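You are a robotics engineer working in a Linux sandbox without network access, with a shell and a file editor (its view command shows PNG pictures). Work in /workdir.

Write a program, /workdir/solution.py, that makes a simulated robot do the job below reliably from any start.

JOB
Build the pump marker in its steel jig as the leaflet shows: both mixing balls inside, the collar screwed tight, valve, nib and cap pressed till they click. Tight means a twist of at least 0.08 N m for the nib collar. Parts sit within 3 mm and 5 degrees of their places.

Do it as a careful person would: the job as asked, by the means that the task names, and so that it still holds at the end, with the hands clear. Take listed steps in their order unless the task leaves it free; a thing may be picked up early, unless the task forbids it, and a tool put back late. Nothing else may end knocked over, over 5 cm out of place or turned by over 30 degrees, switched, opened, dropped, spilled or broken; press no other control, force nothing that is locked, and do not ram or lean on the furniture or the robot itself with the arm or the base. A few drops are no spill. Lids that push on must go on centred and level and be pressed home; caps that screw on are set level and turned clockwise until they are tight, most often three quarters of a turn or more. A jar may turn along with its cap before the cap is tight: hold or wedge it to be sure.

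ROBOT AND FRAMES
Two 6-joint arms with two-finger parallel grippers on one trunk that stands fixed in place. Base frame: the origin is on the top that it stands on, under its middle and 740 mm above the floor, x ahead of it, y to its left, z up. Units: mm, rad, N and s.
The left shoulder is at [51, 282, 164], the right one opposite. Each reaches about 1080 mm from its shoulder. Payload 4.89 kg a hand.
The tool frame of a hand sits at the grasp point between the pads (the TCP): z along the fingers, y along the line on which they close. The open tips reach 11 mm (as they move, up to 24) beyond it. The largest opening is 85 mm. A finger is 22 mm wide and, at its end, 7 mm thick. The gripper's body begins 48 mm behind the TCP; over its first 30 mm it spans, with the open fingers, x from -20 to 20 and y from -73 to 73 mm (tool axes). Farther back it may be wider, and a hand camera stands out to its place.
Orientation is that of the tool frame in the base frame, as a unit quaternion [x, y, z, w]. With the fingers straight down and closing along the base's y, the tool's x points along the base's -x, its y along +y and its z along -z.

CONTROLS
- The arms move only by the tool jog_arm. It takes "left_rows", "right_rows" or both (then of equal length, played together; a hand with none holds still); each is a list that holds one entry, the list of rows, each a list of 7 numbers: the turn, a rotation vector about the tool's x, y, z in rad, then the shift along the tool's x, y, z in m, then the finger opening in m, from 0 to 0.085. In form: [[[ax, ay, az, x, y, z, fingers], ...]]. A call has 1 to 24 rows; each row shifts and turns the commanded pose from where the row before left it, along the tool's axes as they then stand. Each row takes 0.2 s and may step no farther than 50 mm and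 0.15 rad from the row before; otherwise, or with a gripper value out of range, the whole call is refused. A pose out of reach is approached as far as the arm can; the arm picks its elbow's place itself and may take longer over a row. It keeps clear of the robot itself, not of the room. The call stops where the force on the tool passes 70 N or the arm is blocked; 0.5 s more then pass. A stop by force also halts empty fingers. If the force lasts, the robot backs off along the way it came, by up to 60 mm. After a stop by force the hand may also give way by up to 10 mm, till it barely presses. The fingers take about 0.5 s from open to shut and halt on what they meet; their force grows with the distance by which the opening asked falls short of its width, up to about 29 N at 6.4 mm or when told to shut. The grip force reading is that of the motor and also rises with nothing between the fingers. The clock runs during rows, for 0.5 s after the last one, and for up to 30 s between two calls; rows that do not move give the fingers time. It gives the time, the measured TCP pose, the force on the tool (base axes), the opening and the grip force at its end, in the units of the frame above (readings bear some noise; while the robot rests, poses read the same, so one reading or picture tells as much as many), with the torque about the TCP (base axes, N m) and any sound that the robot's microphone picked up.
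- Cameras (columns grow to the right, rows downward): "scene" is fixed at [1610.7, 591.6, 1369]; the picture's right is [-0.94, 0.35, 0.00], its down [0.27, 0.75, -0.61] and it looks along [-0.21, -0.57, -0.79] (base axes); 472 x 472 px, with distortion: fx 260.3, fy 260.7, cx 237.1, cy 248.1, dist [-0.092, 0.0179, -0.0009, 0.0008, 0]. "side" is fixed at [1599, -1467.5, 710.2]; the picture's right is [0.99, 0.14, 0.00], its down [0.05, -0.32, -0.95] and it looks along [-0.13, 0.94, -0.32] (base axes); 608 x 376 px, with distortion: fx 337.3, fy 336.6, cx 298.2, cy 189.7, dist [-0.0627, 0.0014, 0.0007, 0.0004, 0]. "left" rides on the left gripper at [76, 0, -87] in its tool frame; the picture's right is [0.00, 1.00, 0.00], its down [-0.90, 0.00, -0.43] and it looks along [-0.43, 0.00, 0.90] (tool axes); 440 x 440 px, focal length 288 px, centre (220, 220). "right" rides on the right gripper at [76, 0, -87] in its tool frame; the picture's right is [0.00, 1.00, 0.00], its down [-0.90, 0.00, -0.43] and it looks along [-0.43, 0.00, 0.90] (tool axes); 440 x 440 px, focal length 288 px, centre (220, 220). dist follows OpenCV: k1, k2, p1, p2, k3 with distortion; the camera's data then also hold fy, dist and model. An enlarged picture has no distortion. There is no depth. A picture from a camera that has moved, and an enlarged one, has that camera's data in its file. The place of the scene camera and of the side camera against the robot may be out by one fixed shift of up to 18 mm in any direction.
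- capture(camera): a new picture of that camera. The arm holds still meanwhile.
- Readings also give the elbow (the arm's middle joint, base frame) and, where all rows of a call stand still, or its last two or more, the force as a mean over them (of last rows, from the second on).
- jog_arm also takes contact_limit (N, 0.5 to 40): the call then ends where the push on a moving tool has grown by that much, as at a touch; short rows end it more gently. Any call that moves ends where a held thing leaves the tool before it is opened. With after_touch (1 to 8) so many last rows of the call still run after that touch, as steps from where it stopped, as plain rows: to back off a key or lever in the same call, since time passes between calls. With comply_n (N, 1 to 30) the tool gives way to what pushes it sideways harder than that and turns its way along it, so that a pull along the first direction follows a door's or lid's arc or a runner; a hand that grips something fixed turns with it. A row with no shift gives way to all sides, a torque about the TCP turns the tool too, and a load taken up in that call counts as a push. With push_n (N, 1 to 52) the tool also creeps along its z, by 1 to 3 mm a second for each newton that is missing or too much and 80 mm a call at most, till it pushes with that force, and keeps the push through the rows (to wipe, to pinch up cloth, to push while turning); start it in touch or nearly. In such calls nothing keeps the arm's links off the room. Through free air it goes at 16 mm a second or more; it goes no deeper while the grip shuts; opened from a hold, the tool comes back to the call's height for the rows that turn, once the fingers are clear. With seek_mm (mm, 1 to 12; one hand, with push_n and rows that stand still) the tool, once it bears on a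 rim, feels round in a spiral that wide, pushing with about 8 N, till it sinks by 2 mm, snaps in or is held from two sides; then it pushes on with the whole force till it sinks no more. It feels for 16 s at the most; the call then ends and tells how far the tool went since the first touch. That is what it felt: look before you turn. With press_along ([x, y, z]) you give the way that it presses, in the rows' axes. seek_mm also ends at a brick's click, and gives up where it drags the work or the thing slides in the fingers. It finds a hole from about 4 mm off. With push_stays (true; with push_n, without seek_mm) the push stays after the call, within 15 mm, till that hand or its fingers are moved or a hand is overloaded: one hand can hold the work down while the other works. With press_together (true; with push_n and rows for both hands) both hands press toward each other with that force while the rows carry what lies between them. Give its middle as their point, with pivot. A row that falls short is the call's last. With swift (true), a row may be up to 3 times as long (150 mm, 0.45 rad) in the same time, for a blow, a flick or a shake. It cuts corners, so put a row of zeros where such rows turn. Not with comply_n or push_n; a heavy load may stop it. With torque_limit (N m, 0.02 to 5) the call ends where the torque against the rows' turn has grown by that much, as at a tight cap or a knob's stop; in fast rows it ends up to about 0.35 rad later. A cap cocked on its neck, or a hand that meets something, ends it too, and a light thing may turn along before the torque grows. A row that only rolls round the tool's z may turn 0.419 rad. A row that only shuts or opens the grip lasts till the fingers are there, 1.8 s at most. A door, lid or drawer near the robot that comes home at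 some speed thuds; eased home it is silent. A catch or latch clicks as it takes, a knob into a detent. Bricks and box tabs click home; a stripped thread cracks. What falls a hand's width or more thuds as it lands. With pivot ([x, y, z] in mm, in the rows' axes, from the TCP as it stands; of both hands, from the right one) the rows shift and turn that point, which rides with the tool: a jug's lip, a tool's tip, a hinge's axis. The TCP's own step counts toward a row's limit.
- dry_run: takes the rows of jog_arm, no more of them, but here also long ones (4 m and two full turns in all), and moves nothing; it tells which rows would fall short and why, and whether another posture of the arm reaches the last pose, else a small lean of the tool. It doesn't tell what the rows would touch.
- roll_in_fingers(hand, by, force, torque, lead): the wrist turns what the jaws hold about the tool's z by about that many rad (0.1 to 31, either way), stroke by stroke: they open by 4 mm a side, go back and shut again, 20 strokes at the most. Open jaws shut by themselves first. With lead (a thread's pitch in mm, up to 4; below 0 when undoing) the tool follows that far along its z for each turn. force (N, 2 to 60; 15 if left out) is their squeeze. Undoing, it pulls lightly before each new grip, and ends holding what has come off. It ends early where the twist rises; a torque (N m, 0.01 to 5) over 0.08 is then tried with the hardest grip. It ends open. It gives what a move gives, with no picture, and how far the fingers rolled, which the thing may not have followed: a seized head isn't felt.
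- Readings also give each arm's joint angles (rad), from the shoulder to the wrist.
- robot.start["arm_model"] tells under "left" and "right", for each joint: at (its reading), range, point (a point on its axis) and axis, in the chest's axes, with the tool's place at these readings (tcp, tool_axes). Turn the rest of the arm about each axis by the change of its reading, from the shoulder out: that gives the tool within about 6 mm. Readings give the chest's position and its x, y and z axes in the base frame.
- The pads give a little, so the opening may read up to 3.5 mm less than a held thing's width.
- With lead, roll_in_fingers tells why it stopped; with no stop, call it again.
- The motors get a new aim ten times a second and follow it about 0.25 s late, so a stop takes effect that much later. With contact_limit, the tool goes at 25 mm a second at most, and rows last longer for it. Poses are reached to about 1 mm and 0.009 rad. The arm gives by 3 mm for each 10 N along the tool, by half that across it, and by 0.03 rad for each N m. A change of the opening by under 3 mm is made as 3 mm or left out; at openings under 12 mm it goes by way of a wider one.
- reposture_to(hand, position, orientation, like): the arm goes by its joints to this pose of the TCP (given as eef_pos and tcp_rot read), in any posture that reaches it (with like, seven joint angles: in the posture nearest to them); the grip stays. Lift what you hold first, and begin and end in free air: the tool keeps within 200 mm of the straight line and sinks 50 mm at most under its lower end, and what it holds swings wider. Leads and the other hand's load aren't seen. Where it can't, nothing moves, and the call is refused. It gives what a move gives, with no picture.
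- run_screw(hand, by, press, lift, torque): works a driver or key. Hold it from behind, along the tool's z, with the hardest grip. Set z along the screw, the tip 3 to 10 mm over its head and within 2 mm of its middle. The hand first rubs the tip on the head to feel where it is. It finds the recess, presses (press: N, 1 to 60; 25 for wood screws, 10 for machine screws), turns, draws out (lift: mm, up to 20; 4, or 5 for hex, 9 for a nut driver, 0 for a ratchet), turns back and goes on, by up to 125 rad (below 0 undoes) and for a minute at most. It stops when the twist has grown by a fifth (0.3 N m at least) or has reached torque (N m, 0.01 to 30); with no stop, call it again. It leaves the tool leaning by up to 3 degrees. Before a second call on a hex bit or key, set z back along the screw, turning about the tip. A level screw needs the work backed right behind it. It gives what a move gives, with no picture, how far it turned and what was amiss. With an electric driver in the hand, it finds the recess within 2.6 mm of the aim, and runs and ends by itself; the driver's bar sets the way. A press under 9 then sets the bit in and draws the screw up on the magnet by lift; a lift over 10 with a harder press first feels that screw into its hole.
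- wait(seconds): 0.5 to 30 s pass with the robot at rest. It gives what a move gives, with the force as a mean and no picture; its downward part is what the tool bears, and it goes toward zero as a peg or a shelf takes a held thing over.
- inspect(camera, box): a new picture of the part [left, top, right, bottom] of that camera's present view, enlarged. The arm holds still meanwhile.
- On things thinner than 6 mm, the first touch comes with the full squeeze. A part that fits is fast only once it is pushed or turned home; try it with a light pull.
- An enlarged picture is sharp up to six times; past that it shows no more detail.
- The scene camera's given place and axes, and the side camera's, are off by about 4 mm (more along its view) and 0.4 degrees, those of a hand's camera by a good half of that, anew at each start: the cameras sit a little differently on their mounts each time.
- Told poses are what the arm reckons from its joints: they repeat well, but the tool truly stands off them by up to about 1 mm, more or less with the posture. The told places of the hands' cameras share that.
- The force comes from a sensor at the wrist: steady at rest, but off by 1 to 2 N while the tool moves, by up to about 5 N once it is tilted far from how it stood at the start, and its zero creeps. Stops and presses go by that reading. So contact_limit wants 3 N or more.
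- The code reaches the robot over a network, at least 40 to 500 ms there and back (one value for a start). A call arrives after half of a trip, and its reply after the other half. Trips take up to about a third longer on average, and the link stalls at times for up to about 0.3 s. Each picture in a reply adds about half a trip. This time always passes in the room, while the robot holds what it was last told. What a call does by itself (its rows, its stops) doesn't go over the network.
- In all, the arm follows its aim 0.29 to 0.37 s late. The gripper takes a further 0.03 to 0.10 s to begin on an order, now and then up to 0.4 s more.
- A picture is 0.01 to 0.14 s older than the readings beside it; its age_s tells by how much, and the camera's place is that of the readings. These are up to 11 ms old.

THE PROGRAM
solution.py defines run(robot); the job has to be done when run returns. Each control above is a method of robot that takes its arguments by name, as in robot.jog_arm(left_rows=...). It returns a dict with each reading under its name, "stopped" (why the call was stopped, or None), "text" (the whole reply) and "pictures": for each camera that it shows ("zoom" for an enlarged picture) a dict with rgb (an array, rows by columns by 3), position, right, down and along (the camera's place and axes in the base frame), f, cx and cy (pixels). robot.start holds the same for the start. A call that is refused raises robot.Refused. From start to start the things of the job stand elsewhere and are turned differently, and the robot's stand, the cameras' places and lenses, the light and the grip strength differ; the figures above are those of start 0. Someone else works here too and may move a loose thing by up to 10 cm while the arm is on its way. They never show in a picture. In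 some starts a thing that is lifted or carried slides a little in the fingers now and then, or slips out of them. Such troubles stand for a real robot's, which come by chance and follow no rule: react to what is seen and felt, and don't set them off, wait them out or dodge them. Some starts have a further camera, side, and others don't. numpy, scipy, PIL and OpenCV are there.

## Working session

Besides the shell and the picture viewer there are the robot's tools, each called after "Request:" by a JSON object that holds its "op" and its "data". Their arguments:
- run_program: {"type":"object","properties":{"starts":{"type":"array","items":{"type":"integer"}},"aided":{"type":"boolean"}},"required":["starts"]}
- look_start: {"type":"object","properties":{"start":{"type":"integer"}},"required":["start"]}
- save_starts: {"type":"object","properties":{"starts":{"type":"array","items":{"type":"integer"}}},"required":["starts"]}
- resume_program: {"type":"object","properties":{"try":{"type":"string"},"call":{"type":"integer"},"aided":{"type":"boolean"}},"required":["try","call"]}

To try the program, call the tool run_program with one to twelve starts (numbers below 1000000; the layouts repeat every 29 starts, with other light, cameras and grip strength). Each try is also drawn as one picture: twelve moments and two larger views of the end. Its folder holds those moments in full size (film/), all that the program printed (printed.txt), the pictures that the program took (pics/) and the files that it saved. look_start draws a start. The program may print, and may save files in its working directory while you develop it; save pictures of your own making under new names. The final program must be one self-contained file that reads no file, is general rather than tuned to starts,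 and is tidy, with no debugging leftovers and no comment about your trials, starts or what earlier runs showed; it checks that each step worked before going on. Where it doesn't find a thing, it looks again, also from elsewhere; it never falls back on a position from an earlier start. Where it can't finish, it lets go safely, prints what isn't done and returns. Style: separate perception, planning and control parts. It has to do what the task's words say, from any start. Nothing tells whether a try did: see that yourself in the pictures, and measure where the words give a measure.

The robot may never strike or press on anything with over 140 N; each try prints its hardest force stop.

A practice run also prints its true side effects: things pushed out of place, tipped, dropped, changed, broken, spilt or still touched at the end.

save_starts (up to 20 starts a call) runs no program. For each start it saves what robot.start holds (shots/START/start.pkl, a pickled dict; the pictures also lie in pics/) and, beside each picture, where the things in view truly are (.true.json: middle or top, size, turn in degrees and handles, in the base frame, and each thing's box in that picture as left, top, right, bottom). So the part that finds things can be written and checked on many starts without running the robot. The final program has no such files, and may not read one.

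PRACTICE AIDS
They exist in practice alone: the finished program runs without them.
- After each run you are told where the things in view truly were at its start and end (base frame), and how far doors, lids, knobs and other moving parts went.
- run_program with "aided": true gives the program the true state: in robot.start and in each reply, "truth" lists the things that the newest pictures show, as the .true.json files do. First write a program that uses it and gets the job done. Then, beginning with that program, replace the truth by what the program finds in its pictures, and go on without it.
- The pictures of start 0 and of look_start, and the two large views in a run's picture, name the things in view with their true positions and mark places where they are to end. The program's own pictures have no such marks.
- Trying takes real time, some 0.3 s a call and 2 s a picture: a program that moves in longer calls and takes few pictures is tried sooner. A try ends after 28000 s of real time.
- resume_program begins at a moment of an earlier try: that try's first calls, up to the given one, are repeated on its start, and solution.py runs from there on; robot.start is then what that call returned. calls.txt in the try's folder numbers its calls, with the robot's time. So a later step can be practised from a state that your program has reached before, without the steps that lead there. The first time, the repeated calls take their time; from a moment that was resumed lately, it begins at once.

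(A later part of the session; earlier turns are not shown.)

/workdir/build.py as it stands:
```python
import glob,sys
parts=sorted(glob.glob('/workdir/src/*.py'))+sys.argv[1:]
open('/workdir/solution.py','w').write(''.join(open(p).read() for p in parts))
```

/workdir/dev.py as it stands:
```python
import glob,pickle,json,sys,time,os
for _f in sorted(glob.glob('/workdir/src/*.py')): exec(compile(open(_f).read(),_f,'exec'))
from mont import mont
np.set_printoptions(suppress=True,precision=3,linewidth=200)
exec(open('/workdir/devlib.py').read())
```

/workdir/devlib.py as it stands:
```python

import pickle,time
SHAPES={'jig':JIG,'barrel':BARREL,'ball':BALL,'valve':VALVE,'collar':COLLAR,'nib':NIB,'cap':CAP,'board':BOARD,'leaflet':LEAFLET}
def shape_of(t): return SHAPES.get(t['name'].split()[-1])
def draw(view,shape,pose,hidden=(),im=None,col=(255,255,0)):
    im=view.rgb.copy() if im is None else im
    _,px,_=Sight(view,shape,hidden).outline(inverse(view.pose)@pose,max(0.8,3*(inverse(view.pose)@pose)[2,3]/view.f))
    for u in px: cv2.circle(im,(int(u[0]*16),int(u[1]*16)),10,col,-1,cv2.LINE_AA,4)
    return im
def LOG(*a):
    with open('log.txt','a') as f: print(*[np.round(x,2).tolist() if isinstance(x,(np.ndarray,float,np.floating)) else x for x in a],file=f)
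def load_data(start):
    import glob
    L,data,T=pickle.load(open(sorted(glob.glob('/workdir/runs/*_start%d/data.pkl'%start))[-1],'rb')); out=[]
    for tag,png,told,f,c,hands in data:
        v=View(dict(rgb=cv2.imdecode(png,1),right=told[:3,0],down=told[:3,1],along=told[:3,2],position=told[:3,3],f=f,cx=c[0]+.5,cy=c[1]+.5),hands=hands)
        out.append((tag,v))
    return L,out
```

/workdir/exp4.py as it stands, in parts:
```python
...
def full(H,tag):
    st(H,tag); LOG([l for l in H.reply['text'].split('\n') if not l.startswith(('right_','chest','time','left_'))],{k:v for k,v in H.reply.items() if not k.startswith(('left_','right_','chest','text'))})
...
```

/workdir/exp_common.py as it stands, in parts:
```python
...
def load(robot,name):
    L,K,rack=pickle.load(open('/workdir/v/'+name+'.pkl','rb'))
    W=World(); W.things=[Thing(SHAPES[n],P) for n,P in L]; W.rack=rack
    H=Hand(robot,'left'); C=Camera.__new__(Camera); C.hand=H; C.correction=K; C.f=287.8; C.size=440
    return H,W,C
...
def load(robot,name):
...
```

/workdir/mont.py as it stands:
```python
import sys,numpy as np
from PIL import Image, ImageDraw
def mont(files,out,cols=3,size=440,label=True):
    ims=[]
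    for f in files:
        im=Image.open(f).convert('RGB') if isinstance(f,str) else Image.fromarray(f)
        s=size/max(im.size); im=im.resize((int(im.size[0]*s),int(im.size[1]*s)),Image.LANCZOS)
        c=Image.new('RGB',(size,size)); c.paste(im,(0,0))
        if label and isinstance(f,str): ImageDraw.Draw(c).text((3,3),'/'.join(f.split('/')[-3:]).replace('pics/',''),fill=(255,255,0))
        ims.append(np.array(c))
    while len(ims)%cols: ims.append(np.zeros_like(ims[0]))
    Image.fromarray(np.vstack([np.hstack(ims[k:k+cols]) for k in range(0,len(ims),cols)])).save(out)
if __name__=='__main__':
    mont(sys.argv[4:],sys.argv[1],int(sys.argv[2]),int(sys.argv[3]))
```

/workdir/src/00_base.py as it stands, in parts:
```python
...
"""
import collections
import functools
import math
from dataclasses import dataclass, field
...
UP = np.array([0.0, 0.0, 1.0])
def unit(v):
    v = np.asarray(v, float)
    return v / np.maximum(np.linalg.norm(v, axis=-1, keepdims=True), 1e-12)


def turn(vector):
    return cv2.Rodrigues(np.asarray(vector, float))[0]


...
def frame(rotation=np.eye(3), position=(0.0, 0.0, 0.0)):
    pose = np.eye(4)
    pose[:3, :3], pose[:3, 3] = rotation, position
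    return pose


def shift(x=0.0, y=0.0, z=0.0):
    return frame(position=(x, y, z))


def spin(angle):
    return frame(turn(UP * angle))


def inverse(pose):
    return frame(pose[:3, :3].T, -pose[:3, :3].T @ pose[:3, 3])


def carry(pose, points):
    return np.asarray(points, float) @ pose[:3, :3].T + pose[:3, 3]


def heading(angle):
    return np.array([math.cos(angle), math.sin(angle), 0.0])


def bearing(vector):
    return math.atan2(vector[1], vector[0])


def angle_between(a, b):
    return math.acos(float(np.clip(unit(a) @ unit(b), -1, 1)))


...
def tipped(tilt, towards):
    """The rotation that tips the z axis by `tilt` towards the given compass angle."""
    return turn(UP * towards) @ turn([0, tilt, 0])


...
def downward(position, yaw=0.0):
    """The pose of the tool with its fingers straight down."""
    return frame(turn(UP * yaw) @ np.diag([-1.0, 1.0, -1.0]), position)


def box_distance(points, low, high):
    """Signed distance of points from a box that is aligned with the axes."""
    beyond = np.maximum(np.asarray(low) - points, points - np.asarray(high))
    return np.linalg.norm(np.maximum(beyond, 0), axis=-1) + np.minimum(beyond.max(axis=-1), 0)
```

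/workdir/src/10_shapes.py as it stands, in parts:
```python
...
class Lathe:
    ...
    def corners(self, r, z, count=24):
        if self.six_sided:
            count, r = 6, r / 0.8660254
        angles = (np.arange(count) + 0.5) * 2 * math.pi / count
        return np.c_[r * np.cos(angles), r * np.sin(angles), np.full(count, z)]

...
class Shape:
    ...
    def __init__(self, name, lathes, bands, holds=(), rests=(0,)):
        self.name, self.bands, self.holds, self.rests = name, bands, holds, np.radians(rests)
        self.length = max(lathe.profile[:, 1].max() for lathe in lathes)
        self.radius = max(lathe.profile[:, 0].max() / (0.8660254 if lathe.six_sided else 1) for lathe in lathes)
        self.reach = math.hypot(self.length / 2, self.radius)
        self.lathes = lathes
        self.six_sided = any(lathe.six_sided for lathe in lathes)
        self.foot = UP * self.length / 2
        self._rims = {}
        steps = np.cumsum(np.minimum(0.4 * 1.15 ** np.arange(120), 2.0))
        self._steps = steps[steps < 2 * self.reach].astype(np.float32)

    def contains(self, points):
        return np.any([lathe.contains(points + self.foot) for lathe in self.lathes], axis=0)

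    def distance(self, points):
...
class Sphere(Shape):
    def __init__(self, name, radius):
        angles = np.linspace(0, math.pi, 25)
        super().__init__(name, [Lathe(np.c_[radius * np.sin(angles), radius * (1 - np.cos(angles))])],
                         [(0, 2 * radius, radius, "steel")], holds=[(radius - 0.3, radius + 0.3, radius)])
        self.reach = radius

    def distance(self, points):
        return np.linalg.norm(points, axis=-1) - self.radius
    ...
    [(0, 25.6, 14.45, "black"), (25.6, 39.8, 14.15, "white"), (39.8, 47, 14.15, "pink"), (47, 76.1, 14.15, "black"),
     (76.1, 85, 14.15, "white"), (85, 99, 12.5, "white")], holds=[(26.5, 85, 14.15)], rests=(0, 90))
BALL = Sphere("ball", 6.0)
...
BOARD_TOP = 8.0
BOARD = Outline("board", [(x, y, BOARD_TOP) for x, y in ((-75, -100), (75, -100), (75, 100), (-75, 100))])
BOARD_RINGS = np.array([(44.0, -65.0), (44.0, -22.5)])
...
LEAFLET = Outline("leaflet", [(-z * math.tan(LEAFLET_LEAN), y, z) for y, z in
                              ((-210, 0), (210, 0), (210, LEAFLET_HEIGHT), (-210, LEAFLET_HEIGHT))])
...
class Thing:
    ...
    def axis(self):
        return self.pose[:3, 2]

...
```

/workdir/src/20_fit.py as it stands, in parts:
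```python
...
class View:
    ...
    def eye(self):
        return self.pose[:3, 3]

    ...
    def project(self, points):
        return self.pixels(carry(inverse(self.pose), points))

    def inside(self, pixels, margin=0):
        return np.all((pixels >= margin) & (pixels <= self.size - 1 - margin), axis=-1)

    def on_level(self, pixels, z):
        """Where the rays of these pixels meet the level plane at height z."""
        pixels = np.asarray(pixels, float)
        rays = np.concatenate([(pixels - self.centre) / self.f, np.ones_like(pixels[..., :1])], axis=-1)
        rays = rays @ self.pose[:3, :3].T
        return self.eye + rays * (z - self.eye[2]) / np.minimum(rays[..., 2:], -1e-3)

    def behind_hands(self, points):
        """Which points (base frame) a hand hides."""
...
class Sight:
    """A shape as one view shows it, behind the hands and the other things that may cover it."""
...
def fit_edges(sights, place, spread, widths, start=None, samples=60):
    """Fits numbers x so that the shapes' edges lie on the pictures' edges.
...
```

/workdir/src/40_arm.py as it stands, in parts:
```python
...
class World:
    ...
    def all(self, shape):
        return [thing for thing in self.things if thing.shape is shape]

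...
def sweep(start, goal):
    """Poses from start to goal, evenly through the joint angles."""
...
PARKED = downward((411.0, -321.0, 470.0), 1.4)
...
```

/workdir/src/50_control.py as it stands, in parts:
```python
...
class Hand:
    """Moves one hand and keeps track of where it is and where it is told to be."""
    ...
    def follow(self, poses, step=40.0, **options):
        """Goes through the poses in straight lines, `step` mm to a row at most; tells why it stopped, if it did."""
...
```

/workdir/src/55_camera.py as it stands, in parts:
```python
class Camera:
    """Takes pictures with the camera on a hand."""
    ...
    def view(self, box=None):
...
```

View /workdir/v/a.png

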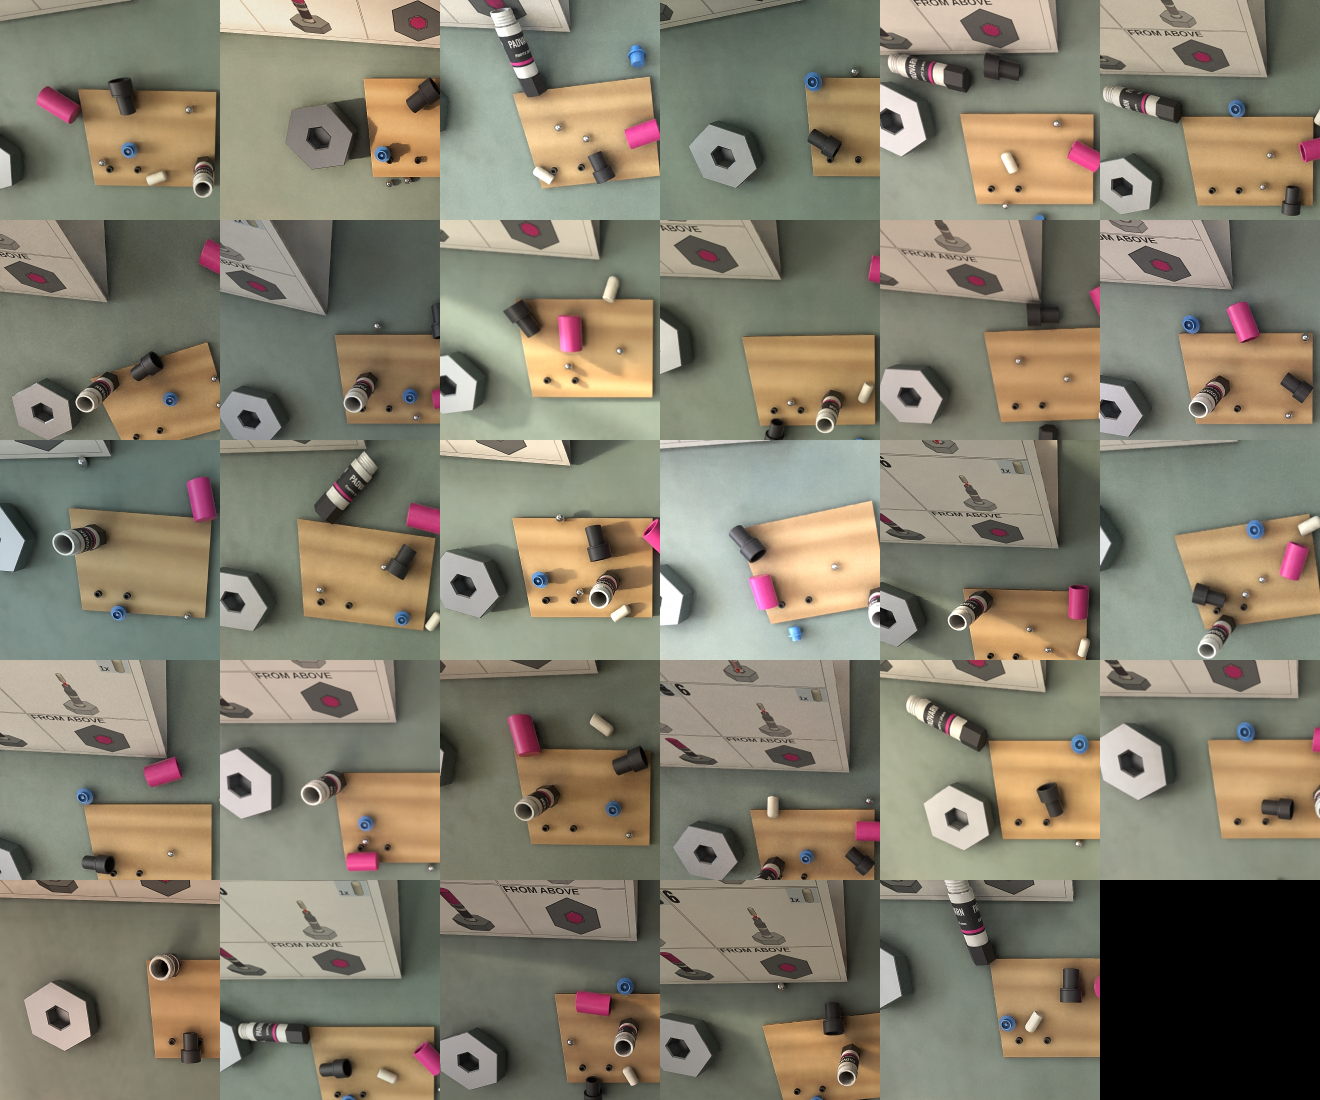

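```bash
cd /workdir && python3 - <<'E'
import json,glob
for s in (28,57,9,38,67):
    S=set()
    for f in glob.glob('shots/%d/pics/*.true.json'%s):
        d=json.load(open(f)); d=d if isinstance(d,list) else d.get('things',d)
        for t in d:
            if 'ball' in t['name']: S.add(tuple(t['centre']))
    print(s,S)
E
cat > t3.py <<'E'
exec(open('dev.py').read())
import matplotlib
E
python3 t3.py; python3 - <<'E'
exec(open('/workdir/dev.py').read())
L,D=load_data(144)
ims=[cv2.resize(v.rgb,(330,330),interpolation=cv2.INTER_AREA) for t,v in D[:9] if True]
cv2.imwrite('/workdir/v/a.png',np.vstack([np.hstack([ims[i] for i in r]) for r in ((0,1,6),(7,8,2))])[...,::-1])
E
```

```text
28 {(506.0, 285.0, 14.0)}
57 {(506.0, 285.0, 14.0)}
9 {(522.0, 98.0, 14.0)}
38 {(522.0, 98.0, 14.0)}
67 {(522.0, 98.0, 14.0)}Traceback (most recent call last):
  File "/workdir/t3.py", line 2, in <module>
    import matplotlib
ModuleNotFoundError: No module named 'matplotlib'
```

View /workdir/v/a.png

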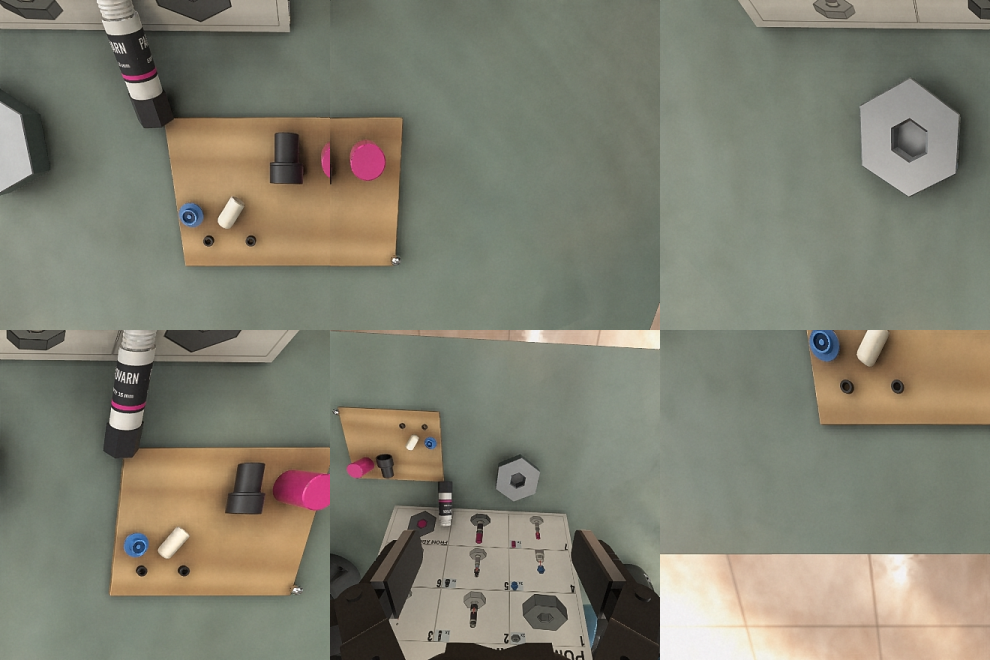

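```bash
cd /workdir && cat > exp9.py <<'E'
exec(open('/workdir/exp_common.py').read())
def run(robot):
    H=Hand(robot,'left'); R=Hand(robot,'right'); C=Camera(H,[H,R],robot.start['pictures']['left'])
    R.follow([PARKED]); k=0
    for x,y,yaw in ((430,230,0),(430,230,1.57),(430,230,3.0),(430,230,-1.57),(430,230,-3.0),(450,100,-3.0),(450,-60,-3.0),(450,-60,-1.57)):
        for P in (downward((x,y,400),yaw),):
            r=sweep(H.aim,P)
            if r is None: LOG('no',x,y,yaw); continue
            H.follow(r); rep=robot.capture(camera='left')
            LOG(k,x,y,yaw,[t['centre'] for t in rep['truth'] if 'ball' in t['name']]); cv2.imwrite('p%d.png'%k,rep['pictures']['left']['rgb'][...,::-1]); k+=1
E
python3 build.py exp9.py
```

```text
(no output)
```

Request:
{"op": "run_program", "data": {"starts": [144], "aided": true}}

```text
start 144: the program ran to its end; ended at 29 s after 16 calls; force stops 0; side effects: none; picture: runs/031_start144/film.png
truly, at the start (base frame, mm): steel marker jig middle [384.0, -82.0, 15.0], turned -155.0 degrees; marker barrel middle [323.0, 77.0, 34.0], turned -73.0 degrees; mixing ball middle [506.0, 285.0, 14.0], turned -19.0 degrees; pump valve middle [455.0, 103.0, 19.0], turned 58.0 degrees; nib collar middle [401.0, 201.0, 23.0], turned -137.0 degrees; felt nib middle [455.0, 142.0, 16.0], turned -125.0 degrees; pump marker cap middle [400.0, 250.0, 32.0], turned 90.0 degrees; marker parts board middle [440.0, 185.0, 8.0], turned 90.0 degrees; pump marker leaflet middle [198.0, -2.0, 133.0], turned 89.0 degrees
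truly, at the end (base frame, mm): steel marker jig middle [384.0, -82.0, 15.0], turned -155.0 degrees; marker barrel middle [323.0, 77.0, 34.0], turned -73.0 degrees; pump valve middle [455.0, 103.0, 19.0], turned 58.0 degrees; nib collar middle [401.0, 201.0, 23.0], turned -137.0 degrees; felt nib middle [455.0, 142.0, 16.0], turned -125.0 degrees; pump marker cap middle [400.0, 250.0, 32.0], turned 90.0 degrees; pump marker leaflet middle [198.0, -2.0, 133.0], turned 89.0 degrees
```

```bash
cd /workdir && d=$(ls -d runs/*_start144 | tail -1); cat $d/log.txt; python3 mont.py v/a.png 3 400 $d/p[0-9].png
```

```text
0 430 230 0 [[506.0, 285.0, 14.0]]
1 430 230 1.57 [[506.0, 285.0, 14.0], [191.0, 232.0, 6.0]]
no 430 230 3.0
2 430 230 -1.57 [[506.0, 285.0, 14.0], [191.0, 232.0, 6.0]]
3 430 230 -3.0 [[506.0, 285.0, 14.0], [191.0, 232.0, 6.0]]
4 450 100 -3.0 [[506.0, 285.0, 14.0], [191.0, 232.0, 6.0]]
5 450 -60 -3.0 []
6 450 -60 -1.57 []
```

View /workdir/v/a.png

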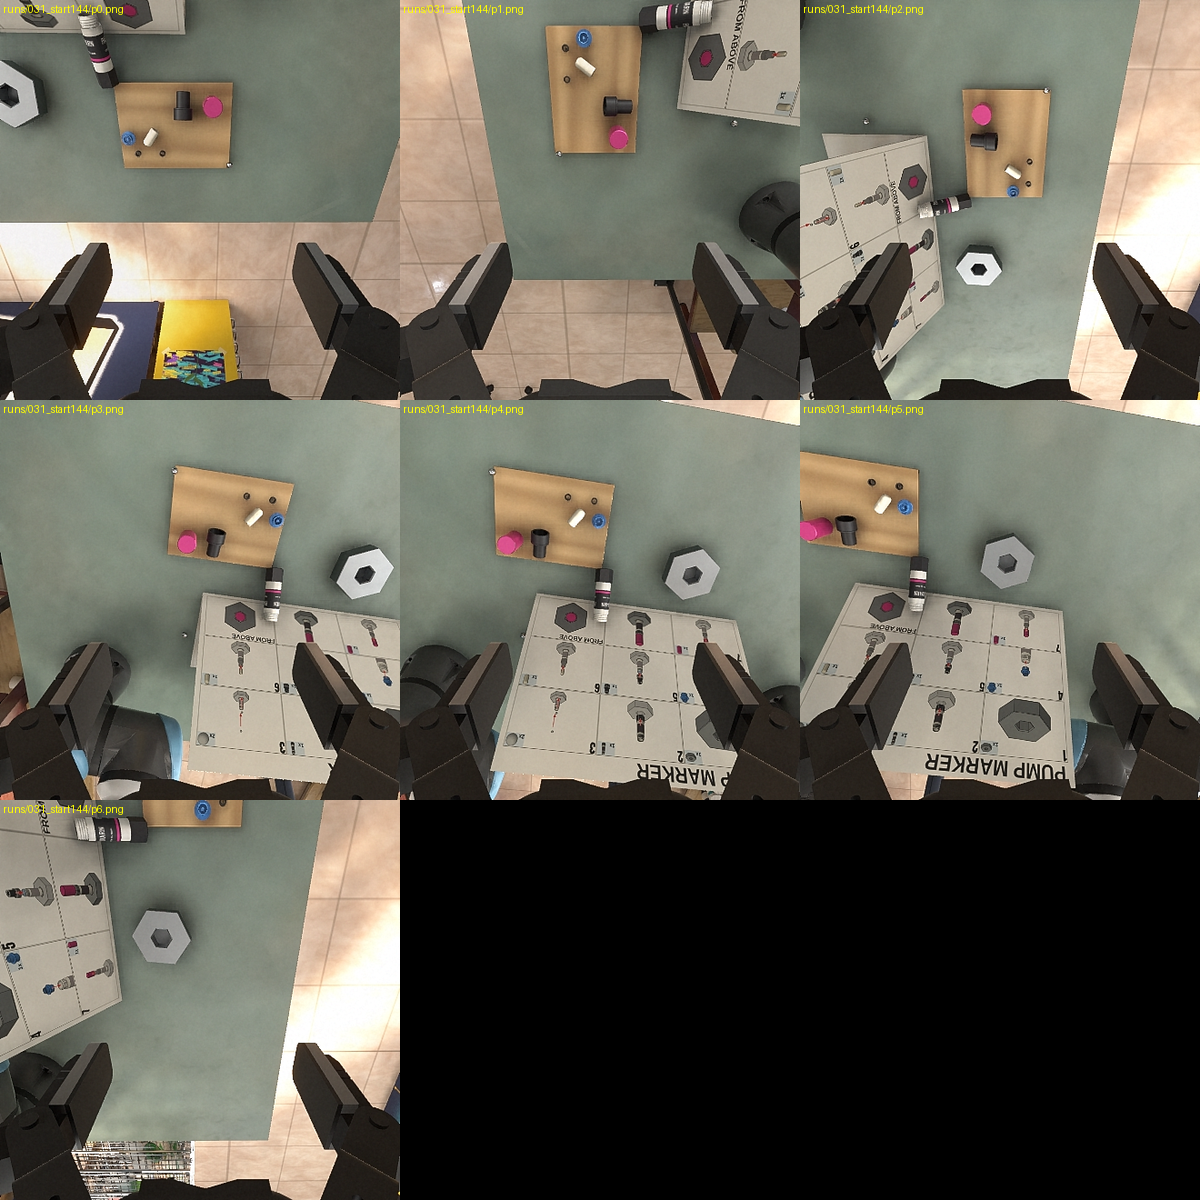

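```bash
cd /workdir; cat > t3.py <<'E'
exec(open('dev.py').read())
S=collections.defaultdict(list)
def feat(rgb):
    l=np.log(cv2.GaussianBlur(rgb.astype(np.float32),(0,0),1.2)+8)
    return np.dstack([l[...,0]-l[...,2], l[...,1]-(l[...,0]+l[...,2])/2, l[...,2]])
for s in range(116,145):
    L,D=load_data(s); V=[v for t,v in D if t=='survey']
    F=[feat(v.rgb) for v in V]
    allf=np.concatenate([f[::4,::4].reshape(-1,3) for f in [F[i] for i in (0,1,6,7)]])
    h,xe,ye=np.histogram2d(allf[:,0],allf[:,1],bins=(np.arange(-1,1,.02),np.arange(-.4,.4,.01)))
    h=ndimage.gaussian_filter(h,1.5); i,j=np.unravel_index(h.argmax(),h.shape); ref=np.array([xe[i]+.01,ye[j]+.005,0])
    S['ref'].append(ref)
    for v,f in zip(V,F):
        bg=np.log(cv2.resize(cv2.medianBlur(cv2.resize(v.rgb[...,2],(110,110),interpolation=cv2.INTER_AREA),41),(440,440)).astype(float)+8)
        f=f-ref; f[...,2]-=bg
        def add(n,P):
            p=v.project(np.array(P,float))
            if v.inside(p,3): S[n].append(f[int(p[1]),int(p[0])])
        for t in L:
            n=t['name'].split()[-1]; c=np.array(t['centre'])
            if n in('cap','nib','valve','collar','ball'): add(n,c)
            if n=='jig':
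                for a in (0,2,4): add(n,c+UP*15+30*heading(a)); add('bench',c-UP*15+75*heading(a/2-2.5))
            if n=='board':
                for a in (0,2,4): add(n,c+40*heading(a))
            if n=='leaflet':
                P=shift(*c[:2])@spin(math.radians(t['yaw']-90))@shift(95)
                for y in (-150,0,100,180): add(n,carry(P,(-10*.546,y,18))); add('bench2',carry(P,(12,y,0)))
            if n=='barrel' and t['tilt']<5:
                e=unit((v.eye-c)*[1,1,0])*14
                add('b_hex',c+e-UP*38); add('b_white',c+e-UP*17); add('b_white2',c+e+UP*31); add('b_label',c+e+UP*22)
for k,a in S.items():
    a=np.array(a); print('%-9s %3d'%(k,len(a)),*[np.percentile(a[:,i],[2,10,50,90,98]).round(2) for i in range(3)])
E
python3 t3.py
```

```text
ref        29 [-0.05  0.01  0.07  0.13  0.17] [0.06 0.07 0.09 0.11 0.11] [0. 0. 0. 0. 0.]
bench2    200 [-0.05 -0.03 -0.01  0.01  0.04] [-0.07 -0.02 -0.01  0.01  0.01] [-0.26 -0.18 -0.1  -0.01  0.05]
board     303 [0.01 0.46 0.52 0.57 0.59] [-0.1  -0.05 -0.02 -0.01 -0.  ] [-0.46 -0.23 -0.04  0.06  0.49]
cap        82 [0.28 0.35 0.4  0.44 0.44] [-1.04 -1.   -0.88 -0.78 -0.72] [0.04 0.1  0.27 0.4  0.47]
nib        99 [-0.06  0.02  0.09  0.13  0.15] [-0.08 -0.06 -0.05 -0.04 -0.04] [0.28 0.45 0.63 0.77 0.88]
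collar     88 [-0.03 -0.03  0.01  0.04  0.06] [-0.12 -0.11 -0.09 -0.08 -0.08] [-1.   -0.71 -0.43 -0.13 -0.05]
valve      82 [-1.12 -1.   -0.81 -0.58 -0.43] [-0.12 -0.09 -0.04 -0.01  0.04] [-0.21 -0.08  0.36  0.54  0.62]
ball      181 [-0.07 -0.05 -0.    0.2   0.41] [-0.13 -0.09 -0.08 -0.05 -0.01] [-0.37 -0.24  0.25  0.6   0.73]
b_hex      71 [0.05 0.12 0.25 0.41 0.47] [-0.11 -0.11 -0.07 -0.04 -0.04] [-1.33 -1.19 -0.78 -0.52 -0.29]
b_white    67 [-0.08 -0.01  0.09  0.25  0.4 ] [-0.34 -0.12 -0.08 -0.06 -0.05] [-0.71 -0.51  0.22  0.84  0.95]
b_white2   60 [-0.06 -0.04  0.06  0.19  0.23] [-0.09 -0.08 -0.07 -0.05 -0.05] [-0.62 -0.24  0.27  0.85  0.97]
b_label    62 [-0.05 -0.03  0.09  0.17  0.26] [-0.12 -0.1  -0.08 -0.06 -0.05] [-1.11 -0.66 -0.16  0.31  0.44]
jig       225 [-0.07 -0.05 -0.01  0.04  0.09] [-0.09 -0.09 -0.08 -0.08 -0.07] [-0.03  0.05  0.26  0.43  0.57]
bench     184 [-0.03 -0.01  0.    0.02  0.04] [-0.02 -0.01 -0.01  0.    0.01] [-0.09 -0.05 -0.03  0.    0.03]
leaflet   179 [0.02 0.05 0.08 0.1  0.12] [-0.08 -0.07 -0.06 -0.05 -0.05] [-0.57 -0.44  0.22  0.36  0.43]
```

```bash
cd /workdir && cat > src/22_search.py <<'E'


def ramp(values, none, full):
    return np.clip((values - none) / (full - none), 0, 1).astype(np.float32)


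def tones(rgb):
    """Each pixel's warmth (red over blue), greenness and lightness, as logarithms that a colour cast only shifts."""
    red, green, blue = np.moveaxis(np.log(cv2.GaussianBlur(rgb.astype(np.float32), (0, 0), 0.6) + 8), -1, 0)
    return red - blue, green - (red + blue) / 2, blue


def bench_tone(views):
    """The bench's warmth and greenness: the commonest in these pictures, leaning to the greener."""
    warm, green, _ = (np.ravel(tone) for tone in tones(np.vstack([view.reduced(4).rgb for view in views])))
    counts, warms, greens = np.histogram2d(warm, green, (np.arange(-0.6, 0.45, 0.02), np.arange(-0.1, 0.3, 0.005)))
    counts = ndimage.gaussian_filter(counts, 2) * np.exp(15 * greens[:-1])
    i, j = np.unravel_index(counts.argmax(), counts.shape)
    return warms[i] + 0.01, greens[j] + 0.0025


class Paints:
    """How much each cell of a picture looks like each paint, from 0 to 1."""

    CELL = 1.5
    MARGIN = 90

    def __init__(self, view, bench):
        self.sharp = view
        self.view = view.reduced(self.CELL * view.f / view.eye[2])
        warm, green, light = tones(self.view.rgb)
        warm, green = warm - bench[0], green - bench[1]
        pink, blue = ramp(green, -0.3, -0.55), ramp(warm, -0.28, -0.5)
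        wood = ramp(warm, 0.27, 0.42) * ramp(green, -0.16, -0.08)
        grey = ramp(green, -0.02, -0.055) * (1 - np.maximum.reduce([pink, blue, wood]))
        top = (1 - np.maximum.reduce([pink, blue, wood, grey])) * ramp(green, 0.12, 0.06)
        ground = top + wood
        light = light - cv2.GaussianBlur(light * ground, (0, 0), 14) / (cv2.GaussianBlur(ground, (0, 0), 14) + 1e-6)
        dark = np.maximum(grey, ramp(light, -0.6, -1.0))
        self.maps = {"pink": pink, "blue": blue, "wood": wood, "ground": ground, "steel": grey,
                     "black": dark * ramp(light, 0.1, -0.3), "white": grey * ramp(light, -0.3, 0.3)}
        self.in_sight = ~self.view.behind_hands(self.view.on_level(self.cells(), 0).reshape(-1, 3)).reshape(top.shape)
        wide = cv2.morphologyEx(((top > 0.6) & self.in_sight).astype(np.uint8), cv2.MORPH_OPEN, np.ones((9, 9)))
        self.on_bench = self.hull(np.argwhere(wide)[:, ::-1]) & self.in_sight

    def cells(self):
        return np.stack(np.meshgrid(*map(np.arange, self.view.size)), axis=-1)

    def hull(self, pixels):
        mask = np.zeros(self.view.size[::-1], np.uint8)
        if len(pixels):
            cv2.fillConvexPoly(mask, cv2.convexHull(np.round(np.clip(pixels, -4000, 4000)).astype(np.int32)), 1)
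        return mask > 0

    def explain(self, thing):
        """Takes a known thing out of the picture, so that nothing else is found in its place."""
        if thing.shape is LEAFLET:
            self.on_bench &= ~self.hull(self.view.project(carry(thing.pose, LEAFLET.corners)))
        elif isinstance(thing.shape, Shape):
            mask = np.any([self.hull(band) for band, _ in band_outlines(self.view, thing)], axis=0)
            mask = ndimage.binary_dilation(mask)
            for paint, values in self.maps.items():
                values[mask] = paint == "ground"

    def spots(self, shape, count):
        """The likeliest cells to belong to this shape: (likelihood, pixel)."""
        values = np.max([self.maps[paint] for *_, paint in shape.bands], axis=0) * self.on_bench
        if shape is BALL:
            values = values * (1 - self.maps["black"])
        size = 0.5 * shape.radius / self.CELL
        blob = cv2.GaussianBlur(values, (0, 0), size) - 0.5 * cv2.GaussianBlur(values, (0, 0), 2.5 * size)
        peaks = (blob == ndimage.maximum_filter(blob, 1 + int(2 * shape.reach / self.CELL))) & (blob > 0.1)
        return sorted(((blob[row, column], np.array([column, row], float)) for row, column in np.argwhere(peaks)),
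                      key=lambda spot: -spot[0])[:count]

    def match(self, thing, slack):
        """How well the thing's paints, with ground round them, fit within `slack` mm: (score, shift in cells)."""
        bands = band_outlines(self.view, thing)
        every = np.concatenate([band for band, _ in bands])
        corner = np.floor(every.min(axis=0)).astype(int) - 5
        labels = np.zeros((np.ceil(every.max(axis=0)).astype(int) + 6 - corner)[::-1], np.uint8)
        names = sorted({paint for _, paint in bands})
        for band, paint in bands:
            cv2.fillConvexPoly(labels, cv2.convexHull(np.round(8 * (band - corner)).astype(np.int32)),
                               1 + names.index(paint), cv2.LINE_8, 3)
        inside = labels > 0
        around = cv2.dilate(labels, np.ones((7, 7))) > cv2.dilate(labels, np.ones((3, 3)))
        layers = [(name, 0.7 * (labels == 1 + i) / inside.sum()) for i, name in enumerate(names)]
        reach = int(slack / self.CELL)
        size = np.array(labels.shape[::-1]) + 2 * reach
        cut = np.array([[1, 0, reach - corner[0]], [0, 1, reach - corner[1]]], float)
        scores = sum(cv2.matchTemplate(cv2.warpAffine(self.maps[name], cut, tuple(map(int, size)), flags=cv2.INTER_NEAREST),
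                                       weights.astype(np.float32), cv2.TM_CCORR)
                     for name, weights in layers + [("ground", 0.3 * around / around.sum())])
        _, best, _, place = cv2.minMaxLoc(scores)
        return best, np.array(place) - reach


def band_outlines(view, thing):
    """The pixels that span each band of a thing, with its paint, from the farthest band to the nearest."""
    bands = [(view.project(carry(thing.pose, points)), paint) for points, paint in thing.shape.band_corners]
    return bands if thing.axis @ (view.eye - thing.position) > 0 else bands[::-1]


def ground_level(board, points):
    """The height of the bench or the board under these points."""
    if board is None:
        return np.zeros(len(points))
    return BOARD_TOP * (np.abs(carry(inverse(board.pose), points)[:, :2]) < BOARD.corners[2, :2]).all(axis=1)


def resting(shape, rotation, view, pixel, board):
    """A thing that is turned this way, lies on the ground and has its middle at this pixel."""
    skin = shape.coarse_skin @ rotation.T
    position = view.on_level(pixel, shape.radius)
    for _ in range(2):
        position = view.on_level(pixel, (ground_level(board, skin + position) - skin[:, 2]).max())
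    return Thing(shape, frame(rotation, position))


def rest_rotations(shape):
    for tilt in shape.rests:
        if math.sin(tilt) > 0.1:
            yield from (tipped(tilt, towards) for towards in np.arange(24) * math.pi / 12)
        else:
            yield from (tipped(tilt, towards) for towards in np.arange(4 if shape.six_sided else 1) * math.pi / 12)


def refit(thing, views, others=(), slack=3.0, samples=50):
    """The thing with its edges fitted to the views that show it; its score is the share of edges borne out."""
    views = [view for view in views if view.shows(thing.position)]
    if not views:
        return None
    sights = [Sight(view, thing.shape, others) for view in views]
    lean = 0.002 if abs(thing.axis[2]) > 0.99 else 0.07 * slack
    spread = np.array([slack, slack, slack if len(views) > 1 else 1.0, lean, lean, 0.1 if thing.shape.six_sided else 1e-3])
    finest = min(np.linalg.norm(view.eye - thing.position) / view.f for view in views)
    widths = [width for width in (4, 2.8, 2, 1.4, 1, 0.7, 0.5, 0.35, 0.25) if 0.8 * finest < width <= slack]

    def moved(x):
        return shift(*x[:3]) @ thing.pose @ frame(turn(x[3:]))

    x, shares = fit_edges(sights, lambda x: [inverse(view.pose) @ moved(x) for view in views], spread,
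                          widths + widths[-1:], samples=samples)
    return Thing(thing.shape, moved(x), float(np.mean(shares)))


def search(shape, pictures, board, others):
    """Yields things of this shape that the pictures seem to show, the likeliest spot first."""
    spots = [(likelihood, paints, pixel) for paints in pictures for likelihood, pixel in paints.spots(shape, 4)]
    views, done = [paints.sharp for paints in pictures], []
    for _, paints, pixel in sorted(spots, key=lambda spot: -spot[0])[:12]:
        if any(np.linalg.norm(paints.view.project(thing.position) - pixel) < shape.radius / paints.CELL for thing in done):
            continue
        guesses = []
        for rotation in rest_rotations(shape):
            score, offset = paints.match(resting(shape, rotation, paints.view, pixel, board), shape.reach)
            guesses.append(resting(shape, rotation, paints.view, pixel + offset, board))
            guesses[-1].score = score
        fits = []
        for guess in sorted(guesses, key=lambda guess: -guess.score):
            if len(fits) == 3 or guess.score < 0.4:
                break
            if all(angle_between(guess.axis, fit.axis) > 0.5 for fit in fits):
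                fits += [fit for fit in [refit(guess, views, others)] if fit is not None]
        for fit in fits:
            fit.parts = fit.score, paints.match(fit, 2)[0]
            fit.score *= paints.match(fit, 2)[0]
        if fits:
            done.append(max(fits, key=lambda fit: fit.score))
            yield done[-1]


class Plan:
    """The bench's top, pieced together from several pictures."""

    CELL = 3.0
    LOW, HIGH = np.array([50.0, -450.0]), np.array([850.0, 600.0])

    def __init__(self, pictures):
        self.pictures = pictures

    def layer(self, paint, z):
        """+1 where any picture shows this paint, -1 where they show another, 0 where none shows the bench."""
        x, y = np.meshgrid(*(np.arange(low, high, self.CELL) for low, high in zip(self.LOW, self.HIGH)))
        best = np.full(x.shape, -2.0, np.float32)
        for paints in self.pictures:
            pixels = paints.view.project(np.stack([x, y, np.full_like(x, z)], axis=-1)).astype(np.float32)
            values = 2 * paints.maps[paint] * (paints.on_bench if paint == "wood" else 1) - 1
            values = np.where(paints.in_sight, values, -2).astype(np.float32)
            best = np.maximum(best, cv2.remap(values, pixels[..., 0], pixels[..., 1], cv2.INTER_NEAREST, borderValue=-2))
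        return np.where(best < -1.5, 0, best).astype(np.float32)

    def find(self, layer, boxes, yaws):
        """The level pose at which boxes (low, high, weight) gather most from the layer, and that share."""
        half = int(max(np.linalg.norm(np.abs([low, high]).max(axis=0)) for low, high, _ in boxes) / self.CELL) + 1
        offsets = np.stack(np.meshgrid(*[np.arange(-half, half + 1) * self.CELL] * 2), axis=-1)
        best = (-np.inf, None)
        for yaw in yaws:
            local = offsets @ turn(UP * yaw)[:2, :2]
            weights = sum(weight * (box_distance(local, low, high) < 0) for low, high, weight in boxes)
            scores = cv2.filter2D(layer, -1, (weights / np.abs(weights).sum()).astype(np.float32), borderType=cv2.BORDER_CONSTANT)
            _, score, _, place = cv2.minMaxLoc(scores)
            best = max(best, (score, shift(*(self.LOW + self.CELL * np.array(place))) @ spin(yaw)), key=lambda b: b[0])
        return best

    def outline(self, shape, score, pose):
        views = [paints.sharp for paints in self.pictures]

        def moved(x):
            return pose @ shift(x[0], x[1]) @ spin(x[2])

        x, _ = fit_edges([Sight(view, shape) for view in views], lambda x: [inverse(view.pose) @ moved(x) for view in views],
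                         [3, 3, 0.02], [2.5, 1.5, 1, 0.7], samples=200)
        return Thing(shape, moved(x), score)

    def board(self):
        corner, wood = BOARD.corners[2, :2], self.layer("wood", BOARD_TOP)
        score, pose = self.find(wood, [(-corner, corner, 2), (-corner - 15, corner + 15, -1)], np.radians(np.arange(-90, 90, 3)))

        def bare(pose):
            cells = np.round((carry(pose, np.c_[BOARD_RINGS, [0, 0]])[:, :2] - self.LOW) / self.CELL).astype(int)
            return cv2.blur(wood, (3, 3))[cells[:, 1], cells[:, 0]].sum()

        pose = self.outline(BOARD, score, pose).pose
        return Thing(BOARD, min(pose, pose @ spin(math.pi), key=bare), score)

    def leaflet(self):
        half = LEAFLET.corners[1, 1]
        boxes = [((-40, -half), (0, half), -2), ((-40, -half - 30), (30, half + 30), 1)]
        return self.outline(LEAFLET, *self.find(self.layer("ground", 0), boxes, np.radians(np.arange(-45, 45, 1.5))))
E
python3 - <<'E'
import re
p='/workdir/src/20_fit.py'; s=open(p).read()
s=s.replace('''    def on_level(self''','''    def shows(self, point):
        return bool(self.inside(self.project(point), 8) and not self.behind_hands(point[None])[0])

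    def reduced(self, factor):
        """The same view with pixels about `factor` times as large."""
        small = copy.copy(self)
        small.size = np.round(self.size / factor).astype(int)
        small.rgb = cv2.resize(self.rgb.astype(np.float32), tuple(map(int, small.size)), interpolation=cv2.INTER_AREA)
        small.f = self.f * small.size[0] / self.size[0]
        small.centre = (self.centre + 0.5) * small.size / self.size - 0.5
        return small

    def on_level(self''')
open(p,'w').write(s)
p='/workdir/src/00_base.py'; s=open(p).read()
s=s.replace('import collections\n','import collections\nimport copy\n'); open(p,'w').write(s)
p='/workdir/src/10_shapes.py'; s=open(p).read()
s=s.replace('''        self._steps = steps[steps < 2 * self.reach].astype(np.float32)
''','''        self._steps = steps[steps < 2 * self.reach].astype(np.float32)
        self.band_corners = [(np.vstack([lathes[0 if i == 0 else -1].corners(radius, z, 16) for z in (low, high)])
                              - self.foot, paint) for i, (low, high, radius, paint) in enumerate(bands)]
        self.coarse_skin = self.skin(6.0)[0]
''')
s=s.replace('''        self.reach = radius
''','''        self.reach = radius
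        self.band_corners = [(self.skin(3.0)[0], "steel")]
''')
s=s.replace('holds=[(26.5, 85, 14.15)], rests=(0, 90))','holds=[(26.5, 85, 14.15)], rests=(0, 65, 90))')
open(p,'w').write(s)
E
cat > t4.py <<'E'
exec(open('dev.py').read())
cv2.setNumThreads(1)
starts=[int(a) for a in sys.argv[1:]] or range(116,145)
for s in starts:
    L,D=load_data(s); V=[v for t,v in D if t in('survey','leaflet')]
    t0=time.time(); tone=bench_tone(V); P=[Paints(v,tone) for v in V]; plan=Plan(P); b=plan.board(); l=plan.leaflet()
    out='%d %.1fs'%(s,time.time()-t0)
    for th in (b,l):
        t=[t for t in L if shape_of(t) is th.shape][0]; T=shift(*t['centre'][:2])@spin(math.radians(t['yaw']-90))@shift(95*(th is l))
        out+=' | %.2f %s %.1f'%(th.score,(inverse(T)@th.pose)[:2,3].round(1),math.degrees(bearing((inverse(T)@th.pose)[:,0])))
    print(out,np.round(tone,2))
E
python3 t4.py
```

```text
116 2.7s | 0.86 [-0.1 -2.7] -0.2 | 0.92 [ 1.4 -6.7] 0.4 [0.07 0.11]
117 2.7s | 0.82 [-0.3 -1.6] 0.1 | 0.87 [-2.4 -3.4] 0.2 [0.15 0.08]
118 2.8s | 0.83 [ 1.8 -3.4] -0.5 | 0.88 [-2.8 -8.4] -0.3 [-0.01  0.09]
119 2.6s | 0.85 [-1.  -0.1] -0.2 | 0.91 [-0.9  0.2] 0.3 [0.03 0.12]
120 2.6s | 0.88 [0.4 0.7] -0.1 | 0.76 [-3.7 -3.1] 0.1 [0.09 0.07]
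121 2.7s | 0.87 [3.3 0.3] -0.0 | 0.91 [-0.6  0.1] -1.0 [0.07 0.1 ]
122 2.7s | 0.88 [ 2.5 -0. ] -0.1 | 0.89 [-0.5 -0.2] -0.5 [0.09 0.09]
123 2.8s | 0.82 [ 1.2 -1.7] 0.1 | 0.91 [ 0.7 -0.6] 0.4 [0.01 0.08]
124 2.7s | 0.83 [ 2.2 -1.7] -0.1 | 0.92 [-1.6  4.3] 0.2 [0.07 0.1 ]
125 2.6s | 0.88 [ 1.3 -0.6] -0.2 | 0.93 [-2.8 -2.7] 0.3 [0.09 0.11]
126 2.7s | 0.94 [-1.5 -1.9] 0.1 | 0.87 [ -2.1 -10.4] -1.2 [0.11 0.07]
127 2.6s | 0.86 [-0.7 -1.6] 0.1 | 0.91 [-0.3 -4. ] -0.4 [0.03 0.06]
128 2.5s | 0.87 [-5.  -0.7] -0.1 | 0.90 [-1.7 -6.5] 0.0 [-0.09  0.11]
129 2.6s | 0.88 [-0.9  0.4] -179.5 | 0.88 [0.4 0.9] 0.5 [0.07 0.11]
130 2.8s | 0.87 [ 0.5 -0.6] 179.9 | 0.88 [-3.1 -3.6] 0.1 [0.07 0.1 ]
131 2.5s | 0.82 [-0.3  1.5] 0.6 | 0.88 [-0.4 -6.1] 0.4 [-0.01  0.06]
132 2.5s | 0.85 [-1.5  0.6] -0.0 | 0.91 [0.6 0.7] -0.1 [0.09 0.09]
133 2.7s | 0.79 [-1.3  0.6] 0.5 | 0.91 [-0.3  2.9] 0.3 [0.01 0.09]
134 2.7s | 0.80 [-3.3 -2.4] 1.2 | 0.87 [ -3.3 -11.9] -0.4 [0.05 0.09]
135 2.8s | 0.85 [ 0.1 -2.1] 0.0 | 0.96 [ 1.7 -0.4] 0.3 [0.07 0.07]
136 2.8s | 0.88 [2.5 1.2] 0.2 | 0.92 [-1.1  0.4] -0.3 [0.15 0.1 ]
137 2.6s | 0.81 [ 3.5 -0. ] -179.8 | 0.91 [-4.5 -0.2] 0.1 [0.07 0.08]
138 2.6s | 0.86 [ 3.8 -0.6] -179.9 | 0.92 [-1.8 -1.1] -1.4 [0.15 0.1 ]
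139 2.7s | 0.88 [ 1.4 -2.7] 0.2 | 0.94 [-2.   1.5] 0.6 [0.09 0.08]
140 2.5s | 0.79 [1.2 2.1] -179.9 | 0.93 [-1.6 -2.8] 0.4 [0.19 0.07]
141 2.5s | 0.81 [-0.9  2.2] 0.1 | 0.94 [1.5 2.1] 0.3 [0.03 0.1 ]
142 2.5s | 0.82 [-1.1 -2.2] 0.0 | 0.94 [ 1.1 -1.3] 0.2 [0.09 0.08]
143 2.5s | 0.88 [-0.1 -1.1] 0.3 | 0.90 [ 1.3 -0.5] -0.3 [0.11 0.09]
144 2.6s | 0.84 [0.6 0.8] -179.9 | 0.87 [-2.5 -0.4] 0.5 [0.05 0.08]
```

```bash
cd /workdir && cat > t3.py <<'E'
exec(open('dev.py').read())
ims=[]
for s in (134,126,118):
    L,D=load_data(s); V=[v for t,v in D if t in('survey','leaflet')]
    tone=bench_tone(V); P=[Paints(v,tone) for v in V]; plan=Plan(P); l=plan.leaflet()
    g=plan.layer('ground',0); im=cv2.cvtColor(((g+1)*127).clip(0,255).astype(np.uint8),cv2.COLOR_GRAY2RGB); im=cv2.resize(im,(335,440))
    ims.append(np.hstack([im,draw(V[0],LEAFLET,l.pose),draw(V[8],LEAFLET,l.pose)]))
cv2.imwrite('v/a.png',np.vstack(ims[:2])[...,::-1])
E
python3 t3.py
```

```text
(no output)
```

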